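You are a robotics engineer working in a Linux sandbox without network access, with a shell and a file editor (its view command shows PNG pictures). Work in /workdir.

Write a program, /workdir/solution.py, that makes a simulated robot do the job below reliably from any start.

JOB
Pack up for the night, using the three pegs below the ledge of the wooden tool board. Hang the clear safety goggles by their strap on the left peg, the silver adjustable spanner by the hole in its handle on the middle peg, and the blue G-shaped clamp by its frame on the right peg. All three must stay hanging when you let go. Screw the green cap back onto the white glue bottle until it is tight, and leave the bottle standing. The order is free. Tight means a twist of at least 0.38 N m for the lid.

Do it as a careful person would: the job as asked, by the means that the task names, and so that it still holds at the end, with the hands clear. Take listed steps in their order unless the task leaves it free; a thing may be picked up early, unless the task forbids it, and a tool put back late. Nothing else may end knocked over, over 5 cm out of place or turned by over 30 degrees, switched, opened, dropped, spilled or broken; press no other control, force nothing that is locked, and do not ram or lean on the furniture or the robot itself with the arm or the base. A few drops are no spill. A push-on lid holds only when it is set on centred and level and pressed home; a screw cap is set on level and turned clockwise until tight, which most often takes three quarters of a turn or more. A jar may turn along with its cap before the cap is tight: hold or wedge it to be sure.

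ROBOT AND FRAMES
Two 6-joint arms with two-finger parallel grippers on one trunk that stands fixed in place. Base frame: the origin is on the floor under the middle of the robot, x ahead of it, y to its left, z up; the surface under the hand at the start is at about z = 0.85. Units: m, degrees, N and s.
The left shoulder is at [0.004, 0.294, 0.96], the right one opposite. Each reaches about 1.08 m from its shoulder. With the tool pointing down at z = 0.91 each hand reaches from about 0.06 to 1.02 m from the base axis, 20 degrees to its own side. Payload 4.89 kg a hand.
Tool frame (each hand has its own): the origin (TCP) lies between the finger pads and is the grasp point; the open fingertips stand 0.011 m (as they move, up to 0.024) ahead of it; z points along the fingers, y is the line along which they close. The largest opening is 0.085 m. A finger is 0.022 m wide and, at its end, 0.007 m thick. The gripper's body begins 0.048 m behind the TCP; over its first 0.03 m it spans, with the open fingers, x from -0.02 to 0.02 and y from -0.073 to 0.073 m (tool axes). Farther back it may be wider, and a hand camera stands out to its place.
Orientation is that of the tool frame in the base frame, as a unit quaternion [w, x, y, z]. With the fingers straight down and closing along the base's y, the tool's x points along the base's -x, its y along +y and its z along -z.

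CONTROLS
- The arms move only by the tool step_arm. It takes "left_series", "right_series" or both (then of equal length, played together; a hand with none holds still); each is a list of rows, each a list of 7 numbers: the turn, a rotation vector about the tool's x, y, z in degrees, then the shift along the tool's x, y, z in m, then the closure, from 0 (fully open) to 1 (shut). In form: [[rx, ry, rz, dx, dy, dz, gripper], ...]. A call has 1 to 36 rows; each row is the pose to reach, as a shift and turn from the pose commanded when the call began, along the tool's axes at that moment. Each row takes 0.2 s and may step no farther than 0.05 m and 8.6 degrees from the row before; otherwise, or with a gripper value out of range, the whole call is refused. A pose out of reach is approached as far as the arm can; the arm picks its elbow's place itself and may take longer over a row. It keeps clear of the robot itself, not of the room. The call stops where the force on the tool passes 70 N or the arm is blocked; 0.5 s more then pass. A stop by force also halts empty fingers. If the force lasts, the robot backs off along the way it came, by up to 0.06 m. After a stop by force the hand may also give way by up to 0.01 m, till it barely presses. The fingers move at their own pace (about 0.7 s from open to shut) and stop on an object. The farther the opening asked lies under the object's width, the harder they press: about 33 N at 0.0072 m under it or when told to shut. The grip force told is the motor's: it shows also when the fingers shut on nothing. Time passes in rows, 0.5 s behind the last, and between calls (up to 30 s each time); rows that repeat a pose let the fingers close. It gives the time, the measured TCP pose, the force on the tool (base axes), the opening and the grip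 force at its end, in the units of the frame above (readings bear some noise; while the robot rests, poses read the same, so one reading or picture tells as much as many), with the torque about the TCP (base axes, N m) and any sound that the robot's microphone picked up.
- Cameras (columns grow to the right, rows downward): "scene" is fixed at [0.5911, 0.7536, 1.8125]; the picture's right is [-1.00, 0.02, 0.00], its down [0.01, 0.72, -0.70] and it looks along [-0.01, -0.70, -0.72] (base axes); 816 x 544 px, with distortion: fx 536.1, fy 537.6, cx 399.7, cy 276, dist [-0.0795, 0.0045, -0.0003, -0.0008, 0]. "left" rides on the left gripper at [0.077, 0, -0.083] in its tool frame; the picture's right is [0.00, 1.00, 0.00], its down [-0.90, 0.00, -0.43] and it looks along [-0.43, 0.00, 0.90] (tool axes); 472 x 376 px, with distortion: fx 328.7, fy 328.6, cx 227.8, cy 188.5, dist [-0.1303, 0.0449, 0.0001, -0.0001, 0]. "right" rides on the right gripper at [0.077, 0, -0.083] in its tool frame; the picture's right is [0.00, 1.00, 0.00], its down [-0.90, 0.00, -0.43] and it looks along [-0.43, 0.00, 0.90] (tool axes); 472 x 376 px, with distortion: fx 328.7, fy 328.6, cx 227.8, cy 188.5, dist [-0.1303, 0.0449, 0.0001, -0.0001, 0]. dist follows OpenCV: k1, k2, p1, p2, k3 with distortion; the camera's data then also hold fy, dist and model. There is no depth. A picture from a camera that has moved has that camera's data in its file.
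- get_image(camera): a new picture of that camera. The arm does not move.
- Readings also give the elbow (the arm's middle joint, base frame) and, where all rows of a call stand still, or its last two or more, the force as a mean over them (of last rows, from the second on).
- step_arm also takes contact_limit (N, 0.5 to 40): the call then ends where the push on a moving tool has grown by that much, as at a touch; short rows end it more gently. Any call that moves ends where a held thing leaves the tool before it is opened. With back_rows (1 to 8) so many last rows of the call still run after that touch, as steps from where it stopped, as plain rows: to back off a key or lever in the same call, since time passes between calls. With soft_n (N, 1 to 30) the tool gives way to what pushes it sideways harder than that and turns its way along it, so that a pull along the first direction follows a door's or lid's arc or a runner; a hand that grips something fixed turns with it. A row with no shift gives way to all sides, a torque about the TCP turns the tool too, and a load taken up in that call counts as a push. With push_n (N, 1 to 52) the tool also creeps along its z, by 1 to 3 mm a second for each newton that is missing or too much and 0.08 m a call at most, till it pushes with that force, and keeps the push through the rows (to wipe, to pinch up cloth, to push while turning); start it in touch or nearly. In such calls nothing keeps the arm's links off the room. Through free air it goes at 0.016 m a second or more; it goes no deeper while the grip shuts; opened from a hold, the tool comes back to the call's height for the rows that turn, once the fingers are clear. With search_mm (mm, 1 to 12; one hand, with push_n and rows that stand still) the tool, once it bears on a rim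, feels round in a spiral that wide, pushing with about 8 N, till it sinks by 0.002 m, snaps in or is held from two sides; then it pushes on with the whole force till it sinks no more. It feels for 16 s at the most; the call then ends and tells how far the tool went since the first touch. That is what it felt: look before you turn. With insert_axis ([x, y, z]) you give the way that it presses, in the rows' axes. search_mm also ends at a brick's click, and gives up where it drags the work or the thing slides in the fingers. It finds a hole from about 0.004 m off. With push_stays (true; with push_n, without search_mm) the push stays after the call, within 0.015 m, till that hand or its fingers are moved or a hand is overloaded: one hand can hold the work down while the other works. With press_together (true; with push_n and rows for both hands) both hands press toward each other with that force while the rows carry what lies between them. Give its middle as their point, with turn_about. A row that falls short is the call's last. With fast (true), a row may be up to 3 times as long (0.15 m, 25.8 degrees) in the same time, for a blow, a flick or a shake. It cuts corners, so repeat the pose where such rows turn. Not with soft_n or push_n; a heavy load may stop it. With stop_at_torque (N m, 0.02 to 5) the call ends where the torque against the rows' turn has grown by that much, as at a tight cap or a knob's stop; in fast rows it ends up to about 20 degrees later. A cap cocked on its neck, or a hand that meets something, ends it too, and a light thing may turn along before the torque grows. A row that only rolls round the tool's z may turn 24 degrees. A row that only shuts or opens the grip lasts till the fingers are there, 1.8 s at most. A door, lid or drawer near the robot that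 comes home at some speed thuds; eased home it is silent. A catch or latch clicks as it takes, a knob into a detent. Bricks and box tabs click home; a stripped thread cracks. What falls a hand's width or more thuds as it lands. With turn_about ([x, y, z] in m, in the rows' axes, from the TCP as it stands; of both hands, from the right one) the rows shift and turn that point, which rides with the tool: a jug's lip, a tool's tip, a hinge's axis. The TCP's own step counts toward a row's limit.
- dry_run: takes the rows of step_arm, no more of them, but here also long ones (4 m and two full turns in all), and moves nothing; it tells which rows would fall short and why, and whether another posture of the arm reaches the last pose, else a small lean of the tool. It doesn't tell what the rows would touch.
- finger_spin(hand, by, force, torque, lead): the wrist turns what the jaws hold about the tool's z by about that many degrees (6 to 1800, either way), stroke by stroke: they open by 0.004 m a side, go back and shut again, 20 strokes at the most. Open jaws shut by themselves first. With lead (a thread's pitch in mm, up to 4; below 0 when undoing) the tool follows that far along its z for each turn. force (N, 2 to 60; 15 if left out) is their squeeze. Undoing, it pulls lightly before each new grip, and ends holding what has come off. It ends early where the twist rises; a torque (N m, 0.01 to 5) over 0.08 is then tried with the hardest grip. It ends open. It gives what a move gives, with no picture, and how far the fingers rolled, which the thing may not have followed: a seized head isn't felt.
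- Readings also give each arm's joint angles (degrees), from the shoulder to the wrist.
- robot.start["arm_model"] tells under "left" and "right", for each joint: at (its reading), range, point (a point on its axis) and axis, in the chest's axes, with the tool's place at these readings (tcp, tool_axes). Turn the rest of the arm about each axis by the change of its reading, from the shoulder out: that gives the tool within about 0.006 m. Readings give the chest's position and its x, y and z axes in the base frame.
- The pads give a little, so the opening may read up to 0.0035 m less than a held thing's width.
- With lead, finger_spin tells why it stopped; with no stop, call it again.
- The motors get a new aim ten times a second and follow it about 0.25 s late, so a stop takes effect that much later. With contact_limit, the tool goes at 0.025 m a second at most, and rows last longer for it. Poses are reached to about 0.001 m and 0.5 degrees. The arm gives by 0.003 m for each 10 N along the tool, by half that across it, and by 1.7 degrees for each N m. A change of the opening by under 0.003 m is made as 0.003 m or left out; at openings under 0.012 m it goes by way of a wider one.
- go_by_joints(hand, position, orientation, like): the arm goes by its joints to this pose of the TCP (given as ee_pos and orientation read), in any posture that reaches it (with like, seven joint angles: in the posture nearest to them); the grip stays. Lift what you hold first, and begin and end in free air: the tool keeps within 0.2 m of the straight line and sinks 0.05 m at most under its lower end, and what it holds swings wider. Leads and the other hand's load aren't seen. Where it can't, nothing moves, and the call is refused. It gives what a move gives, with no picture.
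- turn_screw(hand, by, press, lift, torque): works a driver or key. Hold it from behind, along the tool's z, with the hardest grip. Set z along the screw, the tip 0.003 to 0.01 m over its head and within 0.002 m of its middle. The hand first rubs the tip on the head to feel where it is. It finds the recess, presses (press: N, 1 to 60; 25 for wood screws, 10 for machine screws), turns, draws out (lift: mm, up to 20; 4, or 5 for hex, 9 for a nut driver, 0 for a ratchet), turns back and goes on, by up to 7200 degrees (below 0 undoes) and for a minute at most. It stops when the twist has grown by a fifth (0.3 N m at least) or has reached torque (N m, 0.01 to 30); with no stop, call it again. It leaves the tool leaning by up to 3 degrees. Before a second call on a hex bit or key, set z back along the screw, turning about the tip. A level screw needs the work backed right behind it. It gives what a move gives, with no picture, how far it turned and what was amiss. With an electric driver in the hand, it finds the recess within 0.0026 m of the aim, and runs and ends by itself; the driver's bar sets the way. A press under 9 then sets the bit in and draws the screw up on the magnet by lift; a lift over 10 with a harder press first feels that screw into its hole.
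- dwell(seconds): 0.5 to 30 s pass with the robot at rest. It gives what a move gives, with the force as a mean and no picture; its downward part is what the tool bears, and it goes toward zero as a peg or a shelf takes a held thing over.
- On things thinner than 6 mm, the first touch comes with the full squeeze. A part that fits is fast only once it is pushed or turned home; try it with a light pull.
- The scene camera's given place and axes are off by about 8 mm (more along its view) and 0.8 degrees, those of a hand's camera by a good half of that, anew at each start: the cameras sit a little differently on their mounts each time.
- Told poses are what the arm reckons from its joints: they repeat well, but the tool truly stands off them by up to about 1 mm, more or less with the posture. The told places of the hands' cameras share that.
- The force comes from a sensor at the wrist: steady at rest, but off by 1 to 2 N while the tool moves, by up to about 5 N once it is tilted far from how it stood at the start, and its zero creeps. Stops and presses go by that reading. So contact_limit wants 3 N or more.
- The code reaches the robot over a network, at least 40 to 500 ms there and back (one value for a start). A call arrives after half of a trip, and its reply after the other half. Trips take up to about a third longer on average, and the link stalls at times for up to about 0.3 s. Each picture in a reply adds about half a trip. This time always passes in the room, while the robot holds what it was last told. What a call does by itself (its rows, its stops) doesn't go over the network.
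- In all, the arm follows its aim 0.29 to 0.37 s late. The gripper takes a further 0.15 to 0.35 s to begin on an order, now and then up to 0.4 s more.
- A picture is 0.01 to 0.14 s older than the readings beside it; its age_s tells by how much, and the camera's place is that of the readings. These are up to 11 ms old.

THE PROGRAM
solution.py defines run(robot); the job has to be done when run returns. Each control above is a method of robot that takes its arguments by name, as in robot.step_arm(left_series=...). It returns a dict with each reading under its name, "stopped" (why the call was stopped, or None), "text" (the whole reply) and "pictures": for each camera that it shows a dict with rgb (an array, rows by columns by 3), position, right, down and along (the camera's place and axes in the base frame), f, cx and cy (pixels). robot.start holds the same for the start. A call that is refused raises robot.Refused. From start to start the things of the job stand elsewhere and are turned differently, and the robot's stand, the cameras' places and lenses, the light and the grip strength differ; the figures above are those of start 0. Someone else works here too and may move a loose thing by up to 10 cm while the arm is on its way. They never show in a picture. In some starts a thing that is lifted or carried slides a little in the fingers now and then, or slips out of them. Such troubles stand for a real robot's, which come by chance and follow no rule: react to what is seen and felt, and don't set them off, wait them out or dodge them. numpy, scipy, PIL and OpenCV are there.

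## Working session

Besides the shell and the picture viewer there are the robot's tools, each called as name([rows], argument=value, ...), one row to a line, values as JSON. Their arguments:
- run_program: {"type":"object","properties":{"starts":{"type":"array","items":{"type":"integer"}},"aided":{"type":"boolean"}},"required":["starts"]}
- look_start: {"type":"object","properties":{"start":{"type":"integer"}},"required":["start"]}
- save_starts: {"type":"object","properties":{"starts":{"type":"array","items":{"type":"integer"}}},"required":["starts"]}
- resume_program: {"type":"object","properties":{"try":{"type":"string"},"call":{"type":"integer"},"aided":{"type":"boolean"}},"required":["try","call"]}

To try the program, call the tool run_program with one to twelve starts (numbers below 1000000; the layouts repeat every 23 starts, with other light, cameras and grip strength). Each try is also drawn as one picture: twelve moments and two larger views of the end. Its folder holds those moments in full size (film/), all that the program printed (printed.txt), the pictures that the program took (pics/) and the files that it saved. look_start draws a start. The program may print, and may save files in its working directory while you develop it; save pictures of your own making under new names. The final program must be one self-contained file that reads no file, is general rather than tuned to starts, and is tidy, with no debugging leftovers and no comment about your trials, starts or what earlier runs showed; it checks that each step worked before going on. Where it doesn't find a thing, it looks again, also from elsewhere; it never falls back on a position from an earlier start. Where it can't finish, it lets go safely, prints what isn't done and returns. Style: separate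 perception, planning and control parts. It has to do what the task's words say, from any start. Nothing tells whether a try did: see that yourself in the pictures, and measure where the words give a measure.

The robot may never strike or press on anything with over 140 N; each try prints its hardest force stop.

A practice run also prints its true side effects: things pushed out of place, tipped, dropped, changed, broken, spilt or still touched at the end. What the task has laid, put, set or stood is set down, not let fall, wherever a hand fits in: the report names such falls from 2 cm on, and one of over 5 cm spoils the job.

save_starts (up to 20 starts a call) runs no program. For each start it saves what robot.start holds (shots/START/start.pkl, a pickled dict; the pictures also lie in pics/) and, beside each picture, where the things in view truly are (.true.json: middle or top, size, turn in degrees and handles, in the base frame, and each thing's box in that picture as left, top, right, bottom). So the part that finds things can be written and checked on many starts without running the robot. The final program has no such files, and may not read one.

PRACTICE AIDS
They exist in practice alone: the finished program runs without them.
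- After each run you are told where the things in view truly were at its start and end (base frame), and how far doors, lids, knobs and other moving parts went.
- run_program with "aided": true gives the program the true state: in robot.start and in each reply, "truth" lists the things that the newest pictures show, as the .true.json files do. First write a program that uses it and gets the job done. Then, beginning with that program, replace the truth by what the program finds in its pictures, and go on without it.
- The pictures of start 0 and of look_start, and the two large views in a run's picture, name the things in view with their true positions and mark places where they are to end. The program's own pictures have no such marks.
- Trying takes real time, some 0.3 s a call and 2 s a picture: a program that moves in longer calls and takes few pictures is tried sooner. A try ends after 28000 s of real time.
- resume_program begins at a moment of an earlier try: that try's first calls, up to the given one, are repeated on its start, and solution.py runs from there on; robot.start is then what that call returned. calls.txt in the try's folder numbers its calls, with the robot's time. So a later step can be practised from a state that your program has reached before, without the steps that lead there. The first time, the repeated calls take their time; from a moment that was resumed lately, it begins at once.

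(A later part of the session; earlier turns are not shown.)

```bash
cd /workdir && cat src/80_job.py
```

```text
# ======================================================================================
# Control: the job
# ======================================================================================

BENCH_GUESS = 0.85
ATTEMPTS = 10
TIGHT, TWIST_AIMED_AT = 0.42, 0.52          # N m; tight is 0.38, and the reading has some noise
SHAPES = {shape.name: shape for shape in (BOTTLE, CAP, GOGGLES, SPANNER, CLAMP)}
# The score of locate() from which a sighting counts as the thing.
LEAST_MATCH = {"bottle": 0.8, "cap": 1.15, "goggles": 0.75, "spanner": 0.92, "clamp": 0.92}
LEAST_OUTLINE = 0.52        # the share of its outline that shows a thing to be in a place
LEAST_HANGING = 0.35        # likewise before the plain board
THREAD_DEPTH = 0.0095       # how far the cap goes over the neck before the thread bears it
LEAST_TURN = 150            # a cap that gets stiff sooner than this sits cocked


class Job:
    def __init__(self, robot):
        self.robot = robot  # DEV
        self.refused = robot.Refused
        self.arms = [Arm(robot, hand) for hand in HANDS]
        self.left, self.right = self.arms
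        # A step that is tried again is tried a little differently.
        self.view_offsets = itertools.cycle(0.025 * np.array([0 * X, Y, Z - Y, X, Z - X]))
        self.aim_offsets = itertools.cycle(0.0006 * np.array([0 * X, 0 * X, X, Y, -X, -Y]))
        self.room = None
        self.lost = {}          # where the things were last known to be that have gone missing
        self.cap_on = None      # the tool's pose on the cap, once that sits on the neck

    def other(self, arm):
        return self.right if arm is self.left else self.left

    def nearer_first(self, point):
        return self.arms if point[1] > 0 else self.arms[::-1]

    # ---- getting about ----------------------------------------------------------------

    def obstacles(self, arm, but=()):
        return np.r_[self.room.balls(but), self.other(arm).balls()]

    def travel_to_joints(self, arm, goal):
        if np.abs(arm.q - goal).max() > 1:
            arm.follow(plan_route(arm.kinematics, arm.q, goal, arm.carried(),
                                  self.obstacles(arm), self.room))

    def travel(self, arm, T):
        goal = arm.kinematics.reach(T, slack=2)     # a pose may be a little off the planned one
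        if goal is None:
            raise Setback(f"a pose is out of the {arm.hand} arm's reach")
        self.travel_to_joints(arm, goal)
        arm.move(T)

    def withdraw(self, arm):
        """Bring the hand straight back from the board, or straight up from the bench."""
        ahead = self.room.before_pegs(arm.T[:3, 3])
        if ahead < STAND_OFF - 0.01 and arm.T[2, 2] > -0.7:
            arm.move(shifted(arm.T, (STAND_OFF - ahead) * self.room.pegs[1][:3, 2]), step=0.01)
        elif arm.T[2, 3] < self.room.bench_z + TRAVEL_HEIGHT - 0.03:
            arm.move(self.room.over(arm.T, TRAVEL_HEIGHT), step=0.02)

    def park(self, arm):
        self.withdraw(arm)
        self.travel_to_joints(arm, PARK)

    def engage(self, arm):
        """Give one arm the bench to itself."""
        self.park(self.other(arm))

    # ---- looking ----------------------------------------------------------------------

    def views_from(self, arm, poses, offset):
        """A view from each of the poses that the arm reaches; they lie high above everything."""
        views = []
        for T in poses:
            goal = arm.kinematics.reach(shifted(T, offset))
            if goal is not None:
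                arm.follow(joint_path([arm.q, goal]))
                views.append(arm.look())
        return views

    def survey(self):
        """Calibrate both cameras, and find the bench, the pegs and the things."""
        board_views, bench_views, heights = [], [], []
        offset = next(self.view_offsets)
        self.right.follow(joint_path([self.right.q, PARK]))
        for arm, side in zip(self.arms, (1, -1)):
            board, bench = (self.views_from(arm, poses, offset)
                            for poses in survey_poses(side, BENCH_GUESS))
            arm.follow(joint_path([arm.q, PARK]))
            arm.mount, marks = calibrate(bench, BENCH_GUESS)
            for view in board + bench:
                view.mount = arm.mount
            board_views += board
            bench_views += bench
            heights.extend(marks)
            self.robot.note("mount", arm.hand, arm.mount[:3, 3], np.median(marks), len(marks))  # DEV
        if len(heights) < 50:
            raise Setback("the top of the bench is not to be seen")
        self.room = Room(np.median(heights), find_pegs(board_views))
        self.robot.note("pegs", [p[:3, 3] for p in self.room.pegs])  # DEV
        for name in SHAPES:
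            self.recognise(name, bench_views, (0.15, -0.65), (0.7, 0.55))

    def recognise(self, name, views, low, high):
        """Note where the views show a thing between two corners; tells whether they do."""
        sighting = locate(views, SHAPES[name], self.room.bench_z, low, high)
        self.robot.note("found", name, sighting.score, sighting.shape.flipped, T=sighting.T)  # DEV
        if sighting.score > LEAST_MATCH[name]:
            self.room.things[name] = sighting
        return sighting.score > LEAST_MATCH[name]

    def view_from_above(self, arms, point, height):
        """A view down on a point, by the first of the arms that can get there."""
        for arm in arms:
            upright = arm.T[2, 2] < -0.9
            own = [np.degrees(np.arctan2(arm.T[1, 0], arm.T[0, 0]))] if upright else []
            for yaw in own + [180, 135, 225]:
                goal = arm.kinematics.reach(looking_down(point, height, yaw))
                if goal is not None:
                    self.engage(arm)
                    self.withdraw(arm)
                    self.travel_to_joints(arm, goal)
                    return arm.look()
        return None

    def look_for(self, name):
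        """Find a thing anew: round where it was, and failing that all over the bench."""
        if name in self.room.things:
            self.lost[name] = self.room.things[name].middle
        around = self.lost.get(name)
        areas = [] if around is None else [(around[:2] - 0.22, around[:2] + 0.22, [
            around[:2] + offset for offset in ((0.07, 0.06), (-0.07, 0.0), (0.03, -0.08))])]
        back = self.room.pegs[1][0, 3]
        for near, far in ((back - 0.78, back - 0.35), (back - 0.45, back + 0.05)):
            areas.append(((near, -0.7), (far, 0.65), [
                (near + depth, y) for y in (0.4, 0.15, -0.15, -0.4) for depth in (0.12, 0.27)]))
        for low, high, spots in areas:
            offset = next(self.view_offsets)
            views = [self.view_from_above(self.nearer_first(spot if len(spots) > 3 else around),
                                          np.r_[spot, self.room.bench_z] + offset, 0.44)
                     for spot in spots]
            if any(views) and self.recognise(name, [view for view in views if view], low, high):
                return
        self.room.things.pop(name, None)
        raise Setback(f"there is no sign of the {name}")

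    def still_there(self, name, view):
        """Measure a thing afresh in a view; tells whether it is about where it was."""
        before = self.room.things[name]
        now = measure_on_bench([view], before)
        self.robot.note("still", name, now.score, np.linalg.norm(now.middle - before.middle), T=now.T)  # DEV
        if now.score < LEAST_OUTLINE or np.linalg.norm(now.middle - before.middle) > 0.012:
            return False
        self.room.things[name] = now
        return True

    def check_bottle(self, arms):
        """Make sure where the bottle stands: it is tall, and easily knocked over."""
        for _ in range(3):
            if "bottle" in self.room.things:
                neck = apply(self.room.things["bottle"].T, [0, 0, NECK_HEIGHT])
                view = self.view_from_above(arms, neck, 0.21)
                if view and self.still_there("bottle", view):
                    return
            self.look_for("bottle")
        raise Setback("the bottle's neck is not to be seen")

    # ---- picking up and putting back --------------------------------------------------

    def choose_grasp(self, name, arms):
        """The arm for a thing, with the clearance and the grasp that plan_pick gives it."""
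        sighting, peg, plans = self.room.things[name], self.room.pegs[HANDLING[name].peg], []
        for arm in arms:
            plan = plan_pick(arm.kinematics, arm.mount, sighting, self.room)
            if plan and (name == "cap"
                         or plan_hang(arm.kinematics, peg, sighting.shape, plan[2]) is not None):
                plans.append((arm, *plan))
                if plan[0] > PICK_MARGIN and np.allclose(plan[1], plan[2]):
                    return plans[-1]
        if not plans:
            raise Setback(f"neither hand can get at the {name}")
        return max(plans, key=lambda plan: plan[1])

    def come_down_to(self, name, arms):
        """Bring the open fingers to just above a thing, wherever it is by now."""
        confirmed = False       # it was doubted once, and a new search found it in the same place
        for _ in range(ATTEMPTS):
            if name not in self.room.things:
                self.look_for(name)
            arm, margin, coming, grasp = self.choose_grasp(name, arms)
            bottle, hand = self.room.things.get("bottle"), self.room.things[name].T @ coming
            if bottle is None or apart(bottle.balls, placed(hand, hand_balls(OPEN))) < 0.12:
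                self.check_bottle([arm, self.other(arm)])
                arm, margin, coming, grasp = self.choose_grasp(name, arms)
            self.engage(arm)
            self.robot.note("plan", name, arm.hand, margin, np.allclose(coming, grasp))  # DEV
            T = self.room.things[name].T @ coming
            if margin < PICK_MARGIN and self.make_room(name, T, margin):
                continue
            arm.opening = HANDLING[name].opening
            self.travel(arm, self.room.over(T, TRAVEL_HEIGHT))
            for height in (0.11, 0.03, None):
                if not self.still_there(name, arm.look()) and not confirmed:
                    break
                if height is None:
                    return arm, coming, grasp
                arm.move(shifted(self.room.things[name].T @ coming, height * Z), step=0.02)
            doubted = self.room.things[name]
            self.withdraw(arm)
            self.look_for(name)
            confirmed = np.linalg.norm(self.room.things[name].middle - doubted.middle) < 0.006
        raise Setback(f"each look shows the {name} in another place")

    def make_room(self, name, T, margin):
        """Set the bottle aside if it is in the way of a grasp at T; tells whether it was."""
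        turns = range(0, 91, 15) if SHAPES[name].round else [0]
        blocked = np.concatenate([placed(shifted(T @ pose(rot(Z, turn)), lift * Z),
                                         hand_balls(HANDLING[name].opening))
                                  for turn in turns for lift in (0, 0.03, 0.06)])
        bottle = self.room.things["bottle"]
        if apart(blocked, bottle.balls) < PICK_MARGIN + 0.002:
            self.move_bottle(plan_bottle_place(self.room, blocked))
            return True
        if margin < 0:
            raise Setback(f"there is no room for the fingers round the {name}")
        return False

    def pick_up(self, name, arms):
        arm, coming, grasp = self.come_down_to(name, arms)
        sighting, how = self.room.things[name], HANDLING[name]
        T = sighting.T @ coming
        touched = arm.feel(shifted(T, 0.004 * Z), step=0.003) or arm.feel(shifted(T, -0.006 * Z))
        self.robot.note("touch", name, touched, arm.T[:3, 3] - T[:3, 3])  # DEV
        if not touched or arm.T[2, 3] > T[2, 3] + 0.006:
            self.room.barred.append(T)
            raise Setback(f"the fingers did not come down on the bench round the {name}")
        # The fingertips reach further as they shut; they are to end up just clear of the bench.
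        rise = fingertips(np.mean(how.widths)) - fingertips(how.opening) + how.ground_gap
        T = shifted(T, (arm.T[2, 3] + rise - T[2, 3]) * Z)
        arm.move(T)
        if sighting.shape.round:
            # Shutting twice, a quarter turn apart, puts the cap on the tool's axis.
            arm.grip(2 * CAP_RADIUS - 0.001)
            arm.grip(how.opening)
            arm.move(T @ QUARTER_TURN)
            grasp = grasp @ QUARTER_TURN
        grasp = shifted(grasp, rise * Z)
        arm.take(Load(sighting.shape, grasp, arm.T @ inverse(grasp)))
        self.robot.note("took", name, arm.gap, self.robot.last[arm.hand + "_grip_force"])  # DEV
        del self.room.things[name]
        arm.move(shifted(arm.T, 0.03 * Z), step=0.008)
        arm.move(self.room.over(arm.T, CARRY_HEIGHT), step=0.025)
        return arm

    def put_back(self, arm):
        """Set the load down where it was taken from."""
        load, name = arm.load, arm.load.shape.name
        self.withdraw(arm)
        T = load.source @ load.grasp
        self.travel(arm, self.room.over(T, CARRY_HEIGHT))
        arm.move(shifted(T, 0.05 * Z))
        arm.feel(shifted(T, -0.004 * Z), step=0.002)
        arm.release(HANDLING[name].opening)
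        self.room.things[name] = Sighting(load.shape, load.source)
        self.withdraw(arm)

    # ---- hanging ----------------------------------------------------------------------

    def check_load(self, arm):
        """See how the load lies in the fingers by now; returns the view."""
        view = arm.look()
        grasp, share = measure_in_hand(view, arm.load.shape, arm.load.grasp)
        D = inverse(arm.load.grasp) @ grasp  # DEV
        self.robot.note("inhand", arm.load.shape.name, share, D[:3, 3], np.degrees(rotvec(D[:3, :3])), arm.gap, T=view.tool @ inverse(grasp))  # DEV
        if share < LEAST_OUTLINE:
            self.put_back(arm)
            raise Setback("the load does not lie in the fingers as it should")
        arm.load.grasp = grasp
        return view

    def plan_for_load(self, arm):
        load = arm.load
        peg = self.room.pegs[HANDLING[load.shape.name].peg]
        hung = plan_hang(arm.kinematics, peg, load.shape, load.grasp, arm.q[5])
        if hung is None:
            self.put_back(arm)
            raise Setback("the peg is out of reach with this grasp")
        return peg, hung

    def bring_to_peg(self, arm):
        """Carry the load to before its peg; returns the peg, and the pose to hang it in."""
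        for _ in range(2):
            peg, hung = self.plan_for_load(arm)
            self.robot.note("hang", arm.load.shape.name, arm.hand, np.degrees(rotvec((inverse(peg) @ hung)[:3, :3])), arm.kinematics.reach(hung @ arm.load.grasp))  # DEV
            self.travel(arm, before_peg(peg, arm.load.shape, hung) @ arm.load.grasp)
            before = arm.load.grasp
< truncated lines 299-324 >
...ng, peg)

    def pass_over_peg(self, arm, peg, hung):
        """Pass a wide opening over the peg."""
        shape, grasp = arm.load.shape, arm.load.grasp
        T = hung @ pose(p=-entry_point(shape)) @ grasp
        arm.move(shifted(T, (HANDLING[shape.name].depth + 0.03) * peg[:3, 2]), step=0.02)
        self.check_load(arm)
        T = hung @ pose(p=-entry_point(shape)) @ arm.load.grasp
        arm.move(shifted(T, (HANDLING[shape.name].depth + 0.02) * peg[:3, 2]), step=0.01)
        if arm.feel(T, step=0.002) and gap_between(arm.T, T)[0] > 0.01:
            raise Setback(f"the {shape.name} met something on the way onto the peg")
        arm.move(shifted(arm.T, hung[:3, :3] @ (entry_point(shape) * [0.6, 1, 1])), step=0.004)

    def thread_spanner(self, arm, peg, hung):
        """Thread the spanner's hole, which is hardly wider than the peg; returns its pose there."""
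        depth, out = HANDLING["spanner"].depth, peg[:3, 2]
        views = []
        for side in (1, -1):
            beside = shifted(hung, (depth + 0.03) * out + 0.028 * side * peg[:3, 1])
            arm.move(beside @ arm.load.grasp)
            views.append(self.check_load(arm))
        tip = measure_peg(views, peg) @ pose(p=next(self.aim_offsets))
        self.robot.note("thread", tip[:3, 3] - peg[:3, 3])  # DEV
        grasp = arm.load.grasp
        on_tip = pose(hung[:3, :3], tip[:3, 3]) @ grasp
        start = shifted(on_tip, 0.011 * out)
        arm.move(start, step=0.012)
        before = arm.look()
        self.robot.note("miss", apply(inverse(tip), (arm.sensed @ inverse(grasp))[:3, 3])[:2], arm.readings)  # DEV
        for deep, step in ((0.004, 0.001), (depth, 0.002)):
            goal = shifted(on_tip, -deep * out)
            for _ in range(3):          # a mere graze of the peg stops the hand, too
                if not arm.feel(goal, force=5.0, step=step):
                    break
                self.robot.note("graze", gap_between(arm.T, goal)[0])  # DEV
            # A peg that misses the hole takes little force to swing the spanner in the fingers.
            unmoved = spanner_unmoved(before, arm.look(), grasp, deep)
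            self.robot.note("went", deep - gap_between(arm.T, goal)[0], 0.0 if unmoved else 0.009, apply(inverse(tip), (arm.sensed @ inverse(grasp))[:3, 3]))  # DEV
            if not unmoved or gap_between(arm.T, goal)[0] > 0.003 + 0.4 * deep:
                arm.move(start, step=0.003)
                self.withdraw(arm)
                self.check_load(arm)
                self.put_back(arm)
                raise Setback("the spanner's hole did not go onto the peg")
        return arm.T @ inverse(grasp)

    def lower_onto_peg(self, arm, peg, hung):
        """Lower the load till the peg bears it; returns its pose there."""
        start = arm.T
        if not arm.feel(shifted(hung @ arm.load.grasp, -0.012 * peg[:3, 0]), force=3.0):
            arm.move(start, step=0.005)
            raise Setback(f"the peg did not take the {arm.load.shape.name}")
        self.robot.note("lowered", arm.load.shape.name, apply(inverse(peg), (arm.T @ inverse(arm.load.grasp))[:3, 3]))  # DEV
        return arm.T @ inverse(arm.load.grasp)

    def check_hanging(self, arm, shape, hung, peg):
        """See that a thing that was let go at the pose hung is still there."""
        natural = pose(peg[:3, :3] @ rot(Y, -PEG_RISE) @ rot(Z, natural_roll(shape)), hung[:3, 3])
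        for sideways in (0, 0.04, -0.08):
            arm.move(shifted(arm.T, sideways * peg[:3, 1]))
            arm.wait(1.5)
            T, share = measure_hanging(arm.look(), shape, natural)
            self.robot.note("hanging", shape.name, share, apply(inverse(peg), T[:3, 3]), T=T)  # DEV
            if share > LEAST_HANGING and gap_between(T, hung)[0] < 0.025:
                return
        self.lost[shape.name] = peg[:3, 3] + 0.1 * peg[:3, 2]
        raise Setback(f"the {shape.name} did not stay on the peg")

    # ---- the bottle and its cap -------------------------------------------------------

    def grip_bottle(self, *places):
        """Take hold of the bottle with the left hand, while the right one watches it."""
        holder, watcher = self.left, self.right
        for _ in range(3):
            self.check_bottle([watcher])
            bottle = self.room.things["bottle"]
            before, hold = plan_bottle_hold(holder.kinematics, [bottle.T[:3, 3], *places],
                                            self.obstacles(holder, ["bottle"]), self.room)
            self.robot.note("hold", holder.kinematics.reach(hold))  # DEV
            holder.opening = OPEN
            self.travel(holder, before)
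            if not self.still_there("bottle", watcher.look()):
                continue
            hold = shifted(hold, self.room.things["bottle"].T[:3, 3] - bottle.T[:3, 3])
            bottle = self.room.things["bottle"]
            if holder.feel(hold, step=0.004) or not self.still_there("bottle", watcher.look()):
                holder.move(before, step=0.01)
                continue
            holder.grip(0.064)
            holder.take(Load(BOTTLE, inverse(bottle.T) @ holder.T, bottle.T), 0.05)
            self.robot.note("took", "bottle", holder.gap)  # DEV
            del self.room.things["bottle"]
            return
        raise Setback("each look shows the bottle in another place")

    def let_go_of_bottle(self):
        holder = self.left
        T = holder.T @ inverse(holder.load.grasp)
        self.room.things["bottle"] = Sighting(BOTTLE, pose(p=[*T[:2, 3], self.room.bench_z]))
        holder.release(OPEN)
        holder.move(shifted(holder.T, -0.085 * unit(holder.T[:3, 2] * [1, 1, 0])), step=0.008)
        self.park(holder)

    def move_bottle(self, place):
        self.grip_bottle(place)
        holder = self.left
        there = shifted(holder.T, (place - holder.load.source[:3, 3]) * [1, 1, 0])
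        self.robot.note("aside", there[:3, 3] - holder.T[:3, 3])  # DEV
        holder.move(shifted(holder.T, 0.006 * Z), shifted(there, 0.006 * Z), step=0.003)
        holder.feel(shifted(there, -0.004 * Z), force=3.0, step=0.0007)
        self.let_go_of_bottle()

    def find_neck(self, arm):
        """The middle of the held bottle's mouth, seen from opposite sides so that errors cancel."""
        bottle = Sighting(BOTTLE, self.left.load.source)
        above = bottle.T[:3, 3] + (NECK_HEIGHT + 0.075) * Z
        last = arm.kinematics.limits[5, 0] + 10
        q = arm.kinematics.reach(frame(-Z, -X, above))
        yaw = 180 + q[5] - last
        found = []
        for turn in (180, 0):
            self.travel(arm, frame(-Z, heading(yaw - turn), above))
            seen = measure_on_bench([arm.look()], bottle)
            self.robot.note("neck", seen.score, T=seen.T)  # DEV
            if seen.score < LEAST_OUTLINE:
                raise Setback("the bottle's neck is not to be seen")
            found.append(apply(seen.T, [0, 0, NECK_HEIGHT]))
        return np.mean(found, 0)

    def seat_cap(self, arm, neck):
        """Set the cap down over the neck; tells whether it came to rest on the thread."""
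        load = arm.load
        on_rim = frame(-Z, arm.T[:3, 0], neck + load.grasp[2, 3] * Z)
        arm.move(shifted(on_rim, 0.012 * Z), step=0.015)
        arm.move(shifted(on_rim, 0.011 * Z))
        if not arm.feel(shifted(on_rim, -0.034 * Z), force=5.0):
            return False
        self.robot.note("seat", arm.T[:3, 3] - on_rim[:3, 3])  # DEV
        seated = shifted(on_rim, -THREAD_DEPTH * Z)
        if gap_between(arm.T, seated)[0] > 0.0025:
            arm.play([arm.T] * 2, push_n=8, search_mm=6)
            self.robot.note("searched", arm.T[:3, 3] - on_rim[:3, 3])  # DEV
        if arm.T[2, 3] > seated[2, 3] + 0.003:
            return False
        if gap_between(arm.T, seated)[0] > 0.0025:
            # The cap had slid in the fingers: grip it anew, in line with the neck.
            arm.release(HANDLING["cap"].opening)
            self.cap_on = seated
            arm.move(seated, step=0.003)
            arm.take(load)
        return True

    def turn_cap(self, arm, degrees, step, **options):
        """Turn the cap clockwise; returns how far it went, and whether the twist stopped it."""
        before = arm.q[5]
        count = int(np.ceil(abs(degrees) / step))
        stopped = arm.play([arm.T @ pose(rot(Z, degrees * (i + 1) / count)) for i in range(count)],
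                           **options)
        return arm.q[5] - before, stopped is not None

    def wrist_room(self, arm):
        return arm.kinematics.limits[5, 1] - arm.q[5]

    def regrip_cap(self, arm, room):
        """Take a new grip that leaves the wrist room to turn; returns the twist read in between."""
        load = arm.load
        arm.release(0.042)
        self.turn_cap(arm, min(self.wrist_room(arm) - room, 0), 20)
        idle = arm.moment[2]
        arm.take(load)
        return idle

    def put_cap_on(self, arm):
        """Set the cap on the held bottle, and run it down the thread till it gets stiff."""
        if not arm.load:
            self.pick_up("cap", [arm])
        if not self.left.load:
            self.grip_bottle()
        if not self.seat_cap(arm, self.find_neck(arm)):
            self.take_cap_off(arm, 0)
            raise Setback("the cap would not go over the neck")
        self.cap_on = arm.T
        turned, stiff = 0, False
        while not stiff and turned < 1200:
            if self.wrist_room(arm) < 30:
                self.regrip_cap(arm, 300)
            went, stiff = self.turn_cap(arm, min(self.wrist_room(arm) - 3, 160), 8,
                                        push_n=6, stop_at_torque=0.2)
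            turned += went
            self.robot.note("turned", turned, stiff, arm.T[:3, 3] - self.cap_on[:3, 3])  # DEV
        if turned < LEAST_TURN or not stiff:
            self.take_cap_off(arm, turned if stiff else 0)
            raise Setback("the cap does not run down the thread")
        self.cap_on = arm.T

    def take_cap_off(self, arm, turned):
        """Turn the cap back, and set it down on the bench to be gripped level again."""
        self.turn_cap(arm, -turned - 5, 8)
        if arm.feel(shifted(arm.T, 0.025 * Z), force=8.0):
            raise Setback("the cap is stuck on the neck")
        self.cap_on = None
        self.withdraw(arm)
        self.let_go_of_bottle()
        self.put_back(arm)

    def take_cap_again(self, arm):
        """Grip the cap where it sits on the neck."""
        T, self.cap_on = self.cap_on, None
        T = frame(-Z, -X, T[:3, 3])
        arm.opening = HANDLING["cap"].opening
        self.travel(arm, shifted(T, 0.07 * Z))
        arm.feel(T, step=0.003)
        self.lost["cap"] = T[:3, 3]
        arm.take(Load(CAP, grasps(CAP, arm.mount)[0], T))
        self.cap_on = T

    def tighten_cap(self, arm):
        """Turn the cap on in small steps, till the wrist feels that it is tight."""
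        idle, twist = self.regrip_cap(arm, 65), 0
        for _ in range(20):
            self.turn_cap(arm, 3, 3)
            twist = max(twist, arm.moment[2] - idle)
            self.robot.note("twist", arm.moment[2] - idle)  # DEV
            if twist > TWIST_AIMED_AT:
                break
        self.turn_cap(arm, -1.5, 2)
        self.robot.note("eased", arm.moment[2] - idle)  # DEV
        if twist < TIGHT:
            raise Setback("the cap does not get tight")

    def close_bottle(self):
        """Screw the cap onto the bottle, which the other hand holds, till it is tight."""
        arm = self.right
        if self.cap_on is None:
            self.put_cap_on(arm)
        elif self.left.load:
            self.take_cap_again(arm)
        if arm.load:
            self.tighten_cap(arm)
            arm.release(HANDLING["cap"].opening)
            self.withdraw(arm)
            self.let_go_of_bottle()
        self.check_closed(arm)

    def check_closed(self, arm):
        """See that the bottle stands, with the cap on it."""
        bottle = self.room.things["bottle"].T[:3, 3]
        cap = Sighting(CAP, pose(p=bottle + CLOSED_HEIGHT * Z - CAP_HEIGHT * Z))
        view = self.view_from_above([arm], cap.T[:3, 3], 0.21)
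        self.robot.note("closed", view and measure_on_bench([view], cap).score)  # DEV
        if view and measure_on_bench([view], cap).score < LEAST_OUTLINE:
            self.cap_on = None
            raise Setback("the bottle does not stand with the cap on")

    # ---- the whole --------------------------------------------------------------------

    def recover(self):
        """After a setback: forget a load that is gone, and bring the hands into free air."""
        for arm in self.arms[::-1]:
            name = arm.load.shape.name if arm.load else None
            if arm.has_lost_load():
                self.lost[name] = (arm.T @ inverse(arm.load.grasp))[:3, 3]
                arm.load = None
            elif name == "bottle":
                if self.cap_on is None:
                    self.let_go_of_bottle()
                continue
            elif name == "cap" and self.cap_on is not None:
                arm.load = None
            if not arm.load:
                arm.grip(max(arm.gap + 0.015, 0.04))
            self.withdraw(arm)

    def empty_hands(self):
        """Set down whatever is still held."""
        if self.left.load and self.left.load.shape is BOTTLE:
            self.let_go_of_bottle()
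        for arm in self.arms:
            if arm.load:
                self.put_back(arm)

    def attempt(self, step, *arguments, tidy_up=None):
        """Try a step till it works; returns None then, or else what stands in its way."""
        for count in range(ATTEMPTS):
            try:
                if count and tidy_up:
                    tidy_up()
                return step(*arguments)
            except (Setback, self.refused, ValueError, LookupError, cv2.error) as setback:
                reason = str(setback)
                print(f"Setback: {reason}.")
                self.robot.note("SETBACK", reason)  # DEV
        return reason

    def carry_out(self):
        """Do the job; returns what is left undone, and why."""
        reason = self.attempt(self.survey)
        if reason:
            return [f"nothing is hung and the bottle is open: {reason}"]
        steps = [(f"hanging the {name}", self.hang, name)
                 for name in ("goggles", "spanner", "clamp")]
        undone = []
        for what, *step in steps + [("closing the bottle", self.close_bottle)]:
            reason = self.attempt(*step, tidy_up=self.recover)
            if reason:
                undone.append(f"{what}: {reason}")
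                self.attempt(self.recover)
                self.attempt(self.empty_hands, tidy_up=self.recover)
        for arm in self.arms:
            self.attempt(self.park, arm)
        return undone


def run(robot):
    robot = Recorder(robot)  # DEV
    undone = Job(robot).carry_out()
    print("Not done: " + "; ".join(undone) if undone else "Done.")
```

```bash
cd /workdir && cat src/60_planning.py; cat dev/fuzz.py
```

```text
# ======================================================================================
# Planning: the room, and ways through it
# ======================================================================================

TRAVEL_HEIGHT = 0.27            # of the TCP over the bench: above all that stands on it
CARRY_HEIGHT = 0.34


@dataclass
class Room:
    """What is known of the surroundings."""

    bench_z: float
    pegs: list
    things: dict = field(default_factory=dict)          # the sightings of what is on the bench
    barred: list = field(default_factory=list)          # grasps that something was in the way of

    # The bench is cluttered towards the board: (distance before the pegs, height kept over it).
    CLUTTER = [(9.0, 0.0), (0.43, 0.03), (0.33, 0.075), (0.06, 9.0)]

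    def before_pegs(self, points):
        peg = self.pegs[1]
        return (points - peg[:3, 3]) @ unit(peg[:3, 2] * [1, 1, 0])

    def clearance(self, balls):
        """How far the balls keep off the bench, its clutter and the board."""
        ahead, height = self.before_pegs(balls[:, :3]), balls[:, 2] - self.bench_z
        return min((np.hypot(np.maximum(ahead - front, 0), np.maximum(height - top, 0))
                    - balls[:, 3]).min() for front, top in self.CLUTTER)

    def balls(self, but=()):
        return np.concatenate([np.zeros((0, 4))] + [sighting.balls for name, sighting
                                                    in self.things.items() if name not in but])

    def over(self, T, height):
        return shifted(T, (self.bench_z + height - T[2, 3]) * Z)


def clearance(kinematics, path, carried, obstacles, room=None):
    """How far an arm keeps off the obstacles, itself and (if given) the room along a path."""
    least = np.inf
    for q in path:
        upper, lower, tool = kinematics.balls(q, carried)
        moving = np.r_[lower, tool]
        least = min(least, apart(np.r_[upper, moving], obstacles), apart(tool, upper),
                    room.clearance(moving) if room else np.inf)
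    return least


def joint_path(stops):
    """Joint angles in small steps from each stop to the next."""
    path = [stops[0]]
    for a, b in zip(stops, stops[1:]):
        path.extend(np.linspace(a, b, int(np.abs(b - a).max() / 1.5) + 2)[1:])
    return path


def plan_route(kinematics, start, goal, carried, obstacles, room):
    """Joint angles that lead clear of everything from start to goal."""
    def raised(q, by):
        higher = kinematics.solve(shifted(kinematics.forward(q), by * Z), q)
        return higher if kinematics.allows(higher) else q

    def free(path):
        return clearance(kinematics, path, carried, obstacles, room)

    wanted = min(0.04, 0.8 * free([start, goal]))
    detours = [[], [raised(goal, 0.1)], [raised(start, 0.1)],
               [raised(start, 0.1), raised(goal, 0.1)], [raised(start, 0.2), raised(goal, 0.2)],
               [raised(start, 0.1), np.r_[PARK[:5], (start[5] + goal[5]) / 2], raised(goal, 0.1)]]
    paths = [joint_path([start, *detour, goal]) for detour in detours]
    margins = []
    for path in paths:
        margins.append(free(path[::2]))
        if margins[-1] >= wanted > 0:
            return path
    if max(margins) < 0.004:
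        raise Setback("there is no free way for the arm")
    return paths[np.argmax(margins)]


def camera_pose(target, distance, along, up):
    """The tool's pose that has its camera look along a direction at the target."""
    along = unit(along)
    return frame(along, np.cross(along, up), target - distance * along) @ inverse(CAMERA_ON_TOOL)


def looking_down(point, height, yaw):
    """The upright tool's pose that shows the point from that height, well above the fingers."""
    camera = CAMERA_ON_TOOL[:3, 3]
    return frame(-Z, heading(yaw),
                 point + (height + camera[2]) * Z + (0.27 * height - camera[0]) * heading(yaw))


def survey_poses(side, bench_z):
    """Where a hand (side: 1 left, -1 right) looks first: at the board, and at its half bench.

    The views of the bench go round it, which is what tells how the camera sits on its mount.
    """
    board = []
    for x, y, z in ((0.55, 0.2, 1.25), (0.58, 0.02, 1.2), (0.66, 0.14, 1.28)):
        along = np.array([1.0 - x, 0, 1.22 - z])
        board.append(camera_pose(np.array([1.0, side * y, 1.22]), 1.0 - x, along, -Z))
    bench = []
    for x, y, yaw, tilt in ((0.42, 0.2, 290, 30), (0.42, 0.12, 250, 0), (0.46, 0.2, 180, 42),
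                            (0.42, 0.3, 170, 5), (0.42, 0.25, 90, 20), (0.42, 0.2, 20, 5)):
        up = heading(side * yaw)
        along = -Z - np.tan(np.radians(tilt)) * up
        bench.append(camera_pose(np.array([x, side * y - 0.07, bench_z]), 0.445, along, up))
    return board, bench


# ======================================================================================
# Planning: grasps, and poses at the pegs
# ======================================================================================

@dataclass
class Handling:
    """How a thing is gripped and hung."""

    opening: float              # of the fingers round it
    widths: tuple               # least and most that they read when they hold it
    peg: int = 0
    depth: float = 0.0          # how far it goes onto the peg
    entry: tuple = (0, 0, 0)    # the middle of its opening, where the peg goes through
    pitch: float = 0.0          # how it leans from square to the peg when it hangs
    roll: float = 0.0           # and how it is turned round the peg
    ground_gap: float = 0.0     # between the bench and the fingertips that grip it


HANDLING = {
    "goggles": Handling(0.034, (0.002, 0.009), 0, 0.034, (-0.022, 0, 0), pitch=-7),
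    "spanner": Handling(0.04, (0.015, 0.026), 1, 0.03),
    "clamp": Handling(0.046, (0.018, 0.027), 2, 0.038, (-0.02, -0.006, 0), pitch=-3, roll=-4),
    "cap": Handling(0.05, (0.026, 0.033), ground_gap=0.0013),
    "bottle": Handling(OPEN, (0.053, 0.063)),
}


def grasps(shape, mount):
    """The upright tool's poses in a thing's frame, best first, with the fingertips on the bench."""
    def on_bench(x_axis, point):
        height = fingertips(HANDLING[shape.name].opening) - shape.height
        return frame(-Z, x_axis, [*point[:2], height])

    if shape.name == "spanner":
        # The camera is to look almost straight through the hole.
        return [on_bench(X, [0.006 - (CAMERA_ON_TOOL @ mount)[0, 3], 0])]
    if shape.name == "clamp":
        y = -0.0275 if shape.flipped else 0.0275
        return [on_bench(X, [x, y]) for x in (-0.06, -0.07, -0.048, -0.038)]
    if shape.name == "goggles":
        spots = [(angle, *strap_point(angle)) for angle in (43, -43, 55, -55, 33, -33)]
        return [on_bench(np.sign(angle) * np.cross(outward, Z), point)
                for angle, point, outward in spots]
    return [on_bench(heading(yaw), [0, 0]) for yaw in range(0, 360, 15)]


def plan_pick(kinematics, mount, sighting, room):
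    """The best clearance from the other things, and the grasp that has it. None if out of reach.

    The grasp is given twice: as the hand comes, and as it is once the pads have squared the thing.
    """
    shape, best = sighting.shape, None
    carried, obstacles = hand_balls(HANDLING[shape.name].opening), room.balls(but=[shape.name])
    spare = (HANDLING[shape.name].opening - HANDLING[shape.name].widths[1]) / 2
    for askew, aside in ((0, 0), (8, 0), (-8, 0), (0, spare), (0, -spare)):
        for rank, grasp in enumerate(grasps(shape, mount)):
            coming = grasp @ pose(rot(Z, askew), aside * Y)
            T = sighting.T @ coming
            if any(is_near(T, barred, 0.004, 12) for barred in room.barred):
                continue
            stops = [room.over(T, CARRY_HEIGHT), T]
            path = kinematics.follow(stops + [T @ QUARTER_TURN] if shape.round else stops)
            if path is None:
                continue
            margin = clearance(kinematics, path, carried, obstacles)
            worth = min(margin, 0.03) - (0.0002 if shape.round else 0.002) * rank
            if best is None or worth > best[0]:
                best = worth, margin, coming, grasp
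        if best:
            return best[1:]
    return None


PICK_MARGIN = 0.008
QUARTER_TURN = pose(rot(Z, 90))
STAND_OFF = 0.15


def plan_hang(kinematics, peg, shape, grasp, wrist=None):
    """The pose in which to hang a thing: as it hangs by itself, or as near as the arm can.

    Given the wrist's present angle, poses that need a long turn of it count for less.
    """
    how, best = HANDLING[shape.name], (np.inf, None)
    options = itertools.product((0, 5, -5, 8, -8, 12, -12, 17, -17, 24, -24),
                                (0, 3, -3, 6, -6), (0, -3, -6))
    for askew, roll, yaw, pitch in sorted((abs(roll) + 3 * np.hypot(yaw, pitch), roll, yaw, pitch)
                                          for roll, yaw, pitch in options):
        if askew >= best[0]:
            break
        turn = rot(X, yaw) @ rot(Y, how.pitch + pitch) @ rot(Z, natural_roll(shape) + roll)
        hung = peg @ pose(turn, [0, 0, -how.depth])
        near = shifted(hung, (how.depth + 0.03) * peg[:3, 2])
        stops = [hung, hung @ pose(p=-entry_point(shape)), shifted(near, 0.03 * peg[:3, 1]),
                 shifted(near, -0.03 * peg[:3, 1]), before_peg(peg, shape, hung)]
        path = kinematics.follow([T @ grasp for T in stops], 0.1)
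        if path:
            cost = askew + (0 if wrist is None else 0.04 * abs(path[0][5] - wrist))
            best = min(best, (cost, hung), key=lambda option: option[0])
    return best[1]


def before_peg(peg, shape, hung):
    """Where a thing is carried to first: clear of the board, and not in line with its peg."""
    return shifted(hung, peg[:3, :3] @ [0, 0.02, HANDLING[shape.name].depth + STAND_OFF])


def natural_roll(shape):
    return HANDLING[shape.name].roll * (-1 if shape.flipped else 1)


def entry_point(shape):
    return np.array(HANDLING[shape.name].entry) * [1, -1 if shape.flipped else 1, 1]


def plan_bottle_hold(kinematics, places, obstacles, room):
    """A hold from the side, camera underneath, that works with the bottle at each of the places.

    Returns the tool's poses at the first place: before the bottle, and round it.
    """
    best = None
    for yaw in range(0, 360, 10):
        z = heading(yaw) - np.tan(np.radians(25)) * Z
        holds = [frame(z, -Z, place + 0.088 * Z - 0.004 * unit(z)) for place in places]
        before = shifted(holds[0], -0.085 * heading(yaw))
        path = kinematics.follow([before, *holds, shifted(holds[-1], -0.085 * heading(yaw))], 0.05)
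        if path is None:
            continue
        margin = clearance(kinematics, path, hand_balls(OPEN), obstacles, room)
        wrist = kinematics.chain(path[0])[1][3:5].mean(0)
        # Best is a wrist that keeps high over the bench, on the side away from the other arm.
        worth = (min(margin, 0.015) + 0.1 * min(wrist[2] - room.bench_z, 0.2)
                 - 0.015 * (path[0][4] > 90) - 4e-5 * abs(path[0][2] - 90))
        if margin > 0.003 and (best is None or worth > best[0]):
            best = worth, before, holds[0]
    if best is None:
        raise Setback("there is no room to take hold of the bottle")
    return best[1:]


def plan_bottle_place(room, blocked):
    """The nearest free place for the bottle that is out of the way of the balls in blocked."""
    bottle, others = room.things["bottle"], room.balls(but=["bottle"])
    best = None
    for distance, yaw in itertools.product((0.02, 0.03, 0.045, 0.07, 0.1), range(0, 360, 15)):
        place = bottle.T[:3, 3] + distance * heading(yaw)
        way = np.linspace(bottle.T[:3, 3], place, 5)[2:]
        balls = [placed(pose(p=point), BOTTLE.balls) for point in way]
        margin = min(apart(balls[-1], blocked) - PICK_MARGIN, *(apart(b, others) for b in balls))
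        worth = min(margin, 0.015) - 0.1 * distance - (distance > 0.05) * 0.008
        if margin > 0.004 and 0.48 < room.before_pegs(place) < 0.675:
            if best is None or worth > best[0]:
                best = worth, place
    if best is None:
        raise Setback("there is no free place to set the bottle aside")
    return best[1]
import os;os.environ['OMP_NUM_THREADS']='1';os.environ['OPENBLAS_NUM_THREADS']='1'
exec(open('/workdir/dev/lib.py').read())
cv2.setNumThreads(1)
import io,contextlib,types
W=types.SimpleNamespace()
class Bot:
    Refused=KeyboardInterrupt
    def __init__(s,st): s.start=st;s.last={'left_grip_force':0,'right_grip_force':0}
    def note(s,*a,**k):
        if a[0] in('aside',): W.log.append(f'aside{np.linalg.norm(a[1])*1000:.0f}')
        if a[0]=='SETBACK': W.log.append('<<'+a[1]+'>>')
        if a[0]=='plan': W.log.append(f'{a[1][:2]}{a[2][0]}{a[3]*1000:.0f}'+('' if a[4] else '*'))
        if a[0]=='hang': W.log.append('r%d,y%d'%tuple(np.round(a[3][[2,0]])))
def who():
    f=sys._getframe(2);names=[]
    while f:
        if isinstance(f.f_locals.get('self'),Job): names.append(f.f_code.co_name)
        f=f.f_back
    return names
def play(s,poses,**o):
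    names=who();K=s.kinematics
    for i,T in enumerate(poses):
        q=K.solve(T,s.q)
        if q is None: W.flag('noik',names,0);q=s.q
        elif not K.allows(q,2.5): 
            over=np.maximum(K.limits[:,0]-q,q-K.limits[:,1])-2.5
            if over.argmax() not in (2,4) or over.max()>5: W.flag('limit%d'%over.argmax(),names,-over.max())
        s.q=q;s.T=s.sensed=T
        if i%2==0 or i==len(poses)-1:
            up,lo,tool=K.balls(q,s.carried());other=W.job.other(s)
            d=apart(np.r_[up,lo,tool],np.concatenate(other.kinematics.balls(other.q,hand_balls(other.gap))))
            if d<0.005: W.flag('arms',names,d*1000)
            for n,t in W.true.items():
                if n==W.target and (names[0] in('come_down_to','pick_up','put_back','withdraw') or n=='bottle' ) : continue
                if n=='bottle' and 'close_bottle' in names and names[0] not in ('travel_to_joints','come_down_to','pick_up'): continue
                d=apart(np.r_[lo,tool],t.balls)
                if d<0.002: W.flag('hit '+n,names,d*1000)
    return None
def feel(s,goal,force=4,step=0.001):
    n=who()[0];touch=False
    if n=='pick_up' and step==0.001: goal=shifted(goal,0.006*Z);touch=True
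    if n in('put_back','move_bottle'): goal=shifted(goal,0.004*Z);touch=True
    if n=='lower_onto_peg': goal=shifted(goal,0.01*Z);touch=True
    if n=='seat_cap': goal=shifted(goal,0.0245*Z);touch=True
    if n=='grip_bottle': W.target='bottle'
    s.play(straight(s.T,goal,0.02,5));return touch
def grip(s,o):
    s.opening=s.gap=float(np.clip(o,0,OPEN))
def take(s,load,opening=0):
    s.opening=opening;s.gap=np.mean(HANDLING[load.shape.name].widths);s.load=load
    t=W.true.pop(load.shape.name,None)
    if t and load.shape.name!='bottle' and W.rng.random()<0.15 and load.shape.name not in W.putback: W.putback[load.shape.name]=True
def release(s,o):
    l=s.load;s.load=None;s.grip(o);T=s.T@inverse(l.grasp);W.target=l.shape.name
    if T[2,3]<0.9: W.true[l.shape.name]=Sighting(l.shape,T)
Arm.play,Arm.feel,Arm.grip,Arm.take,Arm.release=play,feel,grip,take,release
Arm.look=lambda s:types.SimpleNamespace(tool=s.T);Arm.wait=lambda s,t:None
def noisy(t): return Sighting(t.shape,t.T@pose(rot(Z,0 if t.shape.round else W.rng.normal(0,0.5)),np.r_[W.rng.normal(0,0.0008,2),0]),1.5)
def measure_on_bench(views,s):
    n=s.shape.name
    if n not in W.true: return Sighting(s.shape,s.T,1)
    if who()[1:2]==['come_down_to']:
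        W.target=n
        if n in W.moves and W.rng.random()<0.5:
            W.moves.remove(n)
            for _ in range(50):
                t=W.true[n];m=t.middle;new=Sighting(t.shape,pose(p=m+W.rng.uniform(0.04,0.1)*heading(W.rng.uniform(0,360)))@pose(rot(Z,0 if t.shape.round else W.rng.normal(0,5)))@pose(p=-m)@t.T)
                if ok(new,W.true,0.01): W.true[n]=new;W.log.append('moved');break
    t=W.true[n]
    return noisy(t) if np.linalg.norm(t.middle-s.middle)<0.012 else Sighting(s.shape,s.T,0)
def locate(views,shape,*a): return noisy(W.true[shape.name])
def measure_in_hand(view,shape,grasp):
    if W.putback.get(shape.name): W.putback[shape.name]=False;return grasp,0
    sw=W.rng.choice([0,0,0,-3,-5,-12,-20]) if shape.name=='spanner' and who()[1]=='bring_to_peg' and not W.swung else -W.rng.random()*3
    if shape.name=='spanner': W.swung=True
    P=pose(p=[0,0,0.018]);return grasp@P@pose(rot(Y,sw),[W.rng.random()*0.002,0,0])@inverse(P),1
measure_peg=lambda v,p:p;spanner_unmoved=lambda *a:True;measure_hanging=lambda v,s,T:(T,1)
def turn_cap(s,arm,deg,step,**o):
    stiff=False
    if o:
        if W.turned+deg>252: deg=252-W.turned;stiff=True
        W.turned+=deg
    elif step==3: arm.moment=arm.moment+[0,0,0.2]
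    n=int(abs(deg)/20)+1;arm.play([arm.T@pose(rot(Z,deg*(i+1)/n)) for i in range(n)]);return deg,stiff
Job.turn_cap=turn_cap
_seat=Job.seat_cap
def seat(s,arm,neck):
    r=_seat(s,arm,neck)
    if W.putback.get('cap'): W.putback['cap']=False;return False
    return r
Job.seat_cap=seat
def ok(new,things,gap):
    b=new.balls
    if (b[:,0]-b[:,3]).min()<W.dx+0.20 or (b[:,0]+b[:,3]).max()>W.dx+0.53 or np.abs(b[:,1]-W.dy).max()>0.52: return False
    f=lambda b:b*[1,1,0,1]
    return all(apart(f(b),f(t.balls))>gap for n,t in things.items() if n!=new.shape.name)
def survey(s):
    for a in s.arms: a.q=PARK.copy();a.T=a.sensed=a.kinematics.forward(PARK)
    s.room=Room(0.85,[peg_frame([0.971+W.dx,W.dy+y,1.2275],X) for y in (0.25,0,-0.25)])
    s.room.things={n:noisy(t) for n,t in W.true.items()}
Job.survey=survey
def one(seed):
    rng=W.rng=np.random.default_rng(seed);W.dx,W.dy=rng.choice([-0.05,0,0.05],2);W.true={};W.log=[];W.flags={};W.target=None;W.turned=0;W.putback={};W.swung=False
    def flag(k,names,v): key=k+'@'+'/'.join(n for n in names[:3] if n not in('attempt','travel_to_joints'));W.flags[key]=min(W.flags.get(key,99),round(v))
    W.flag=flag
    R={'cap':(.33,.33,-.2,-.2),'spanner':(.33,.46,-.11,.0),'clamp':(.31,.43,-.47,-.3),'goggles':(.30,.42,.12,.33),'bottle':(.30,.49,-.34,-.02)}
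    while len(W.true)<5:
        W.true={}
        for n,(a,b,c,d) in R.items():
            for _ in range(100):
                sh=SHAPES[n];T=pose(rot(Z,0 if sh.round else rng.uniform(0,360)),[rng.uniform(a,b)+W.dx,rng.uniform(c,d)+W.dy,0.85])
                T=T@{'spanner':pose(rot(Z,180),[-0.093,0,0.005]),'clamp':pose(p=[0.0685,0.0105,0.01]),'goggles':pose(rot(Z,90),[0,0.07,0.01])}.get(n,np.eye(4))
                if ok(Sighting(sh,T),W.true,GAP): W.true[n]=Sighting(sh,T);break
    W.first=dict(W.true)
    W.moves=[n for n in ('goggles','spanner','clamp','cap') if rng.random()<0.12]
    st=pickle.load(open(f'/workdir/shots/{seed%23}/start.pkl','rb'));t0=time.time()
    W.job=Job(Bot(st))
    with contextlib.redirect_stdout(io.StringIO()): undone=W.job.carry_out()
    log=[k for k,_ in itertools.groupby(W.log)]
    print(seed,'FAIL' if undone else 'ok',W.dx,W.dy,' '.join(log).replace("<<the load does not lie in the fingers as it should>>","PB").replace("<<the cap would not go over the neck>>","PB")[:400],W.flags or '','%.0fs'%(time.time()-t0),flush=True)
GAP=0.016
if __name__=='__main__' and len(sys.argv)>2:
    for seed in range(int(sys.argv[1]),int(sys.argv[2])): one(seed)
```

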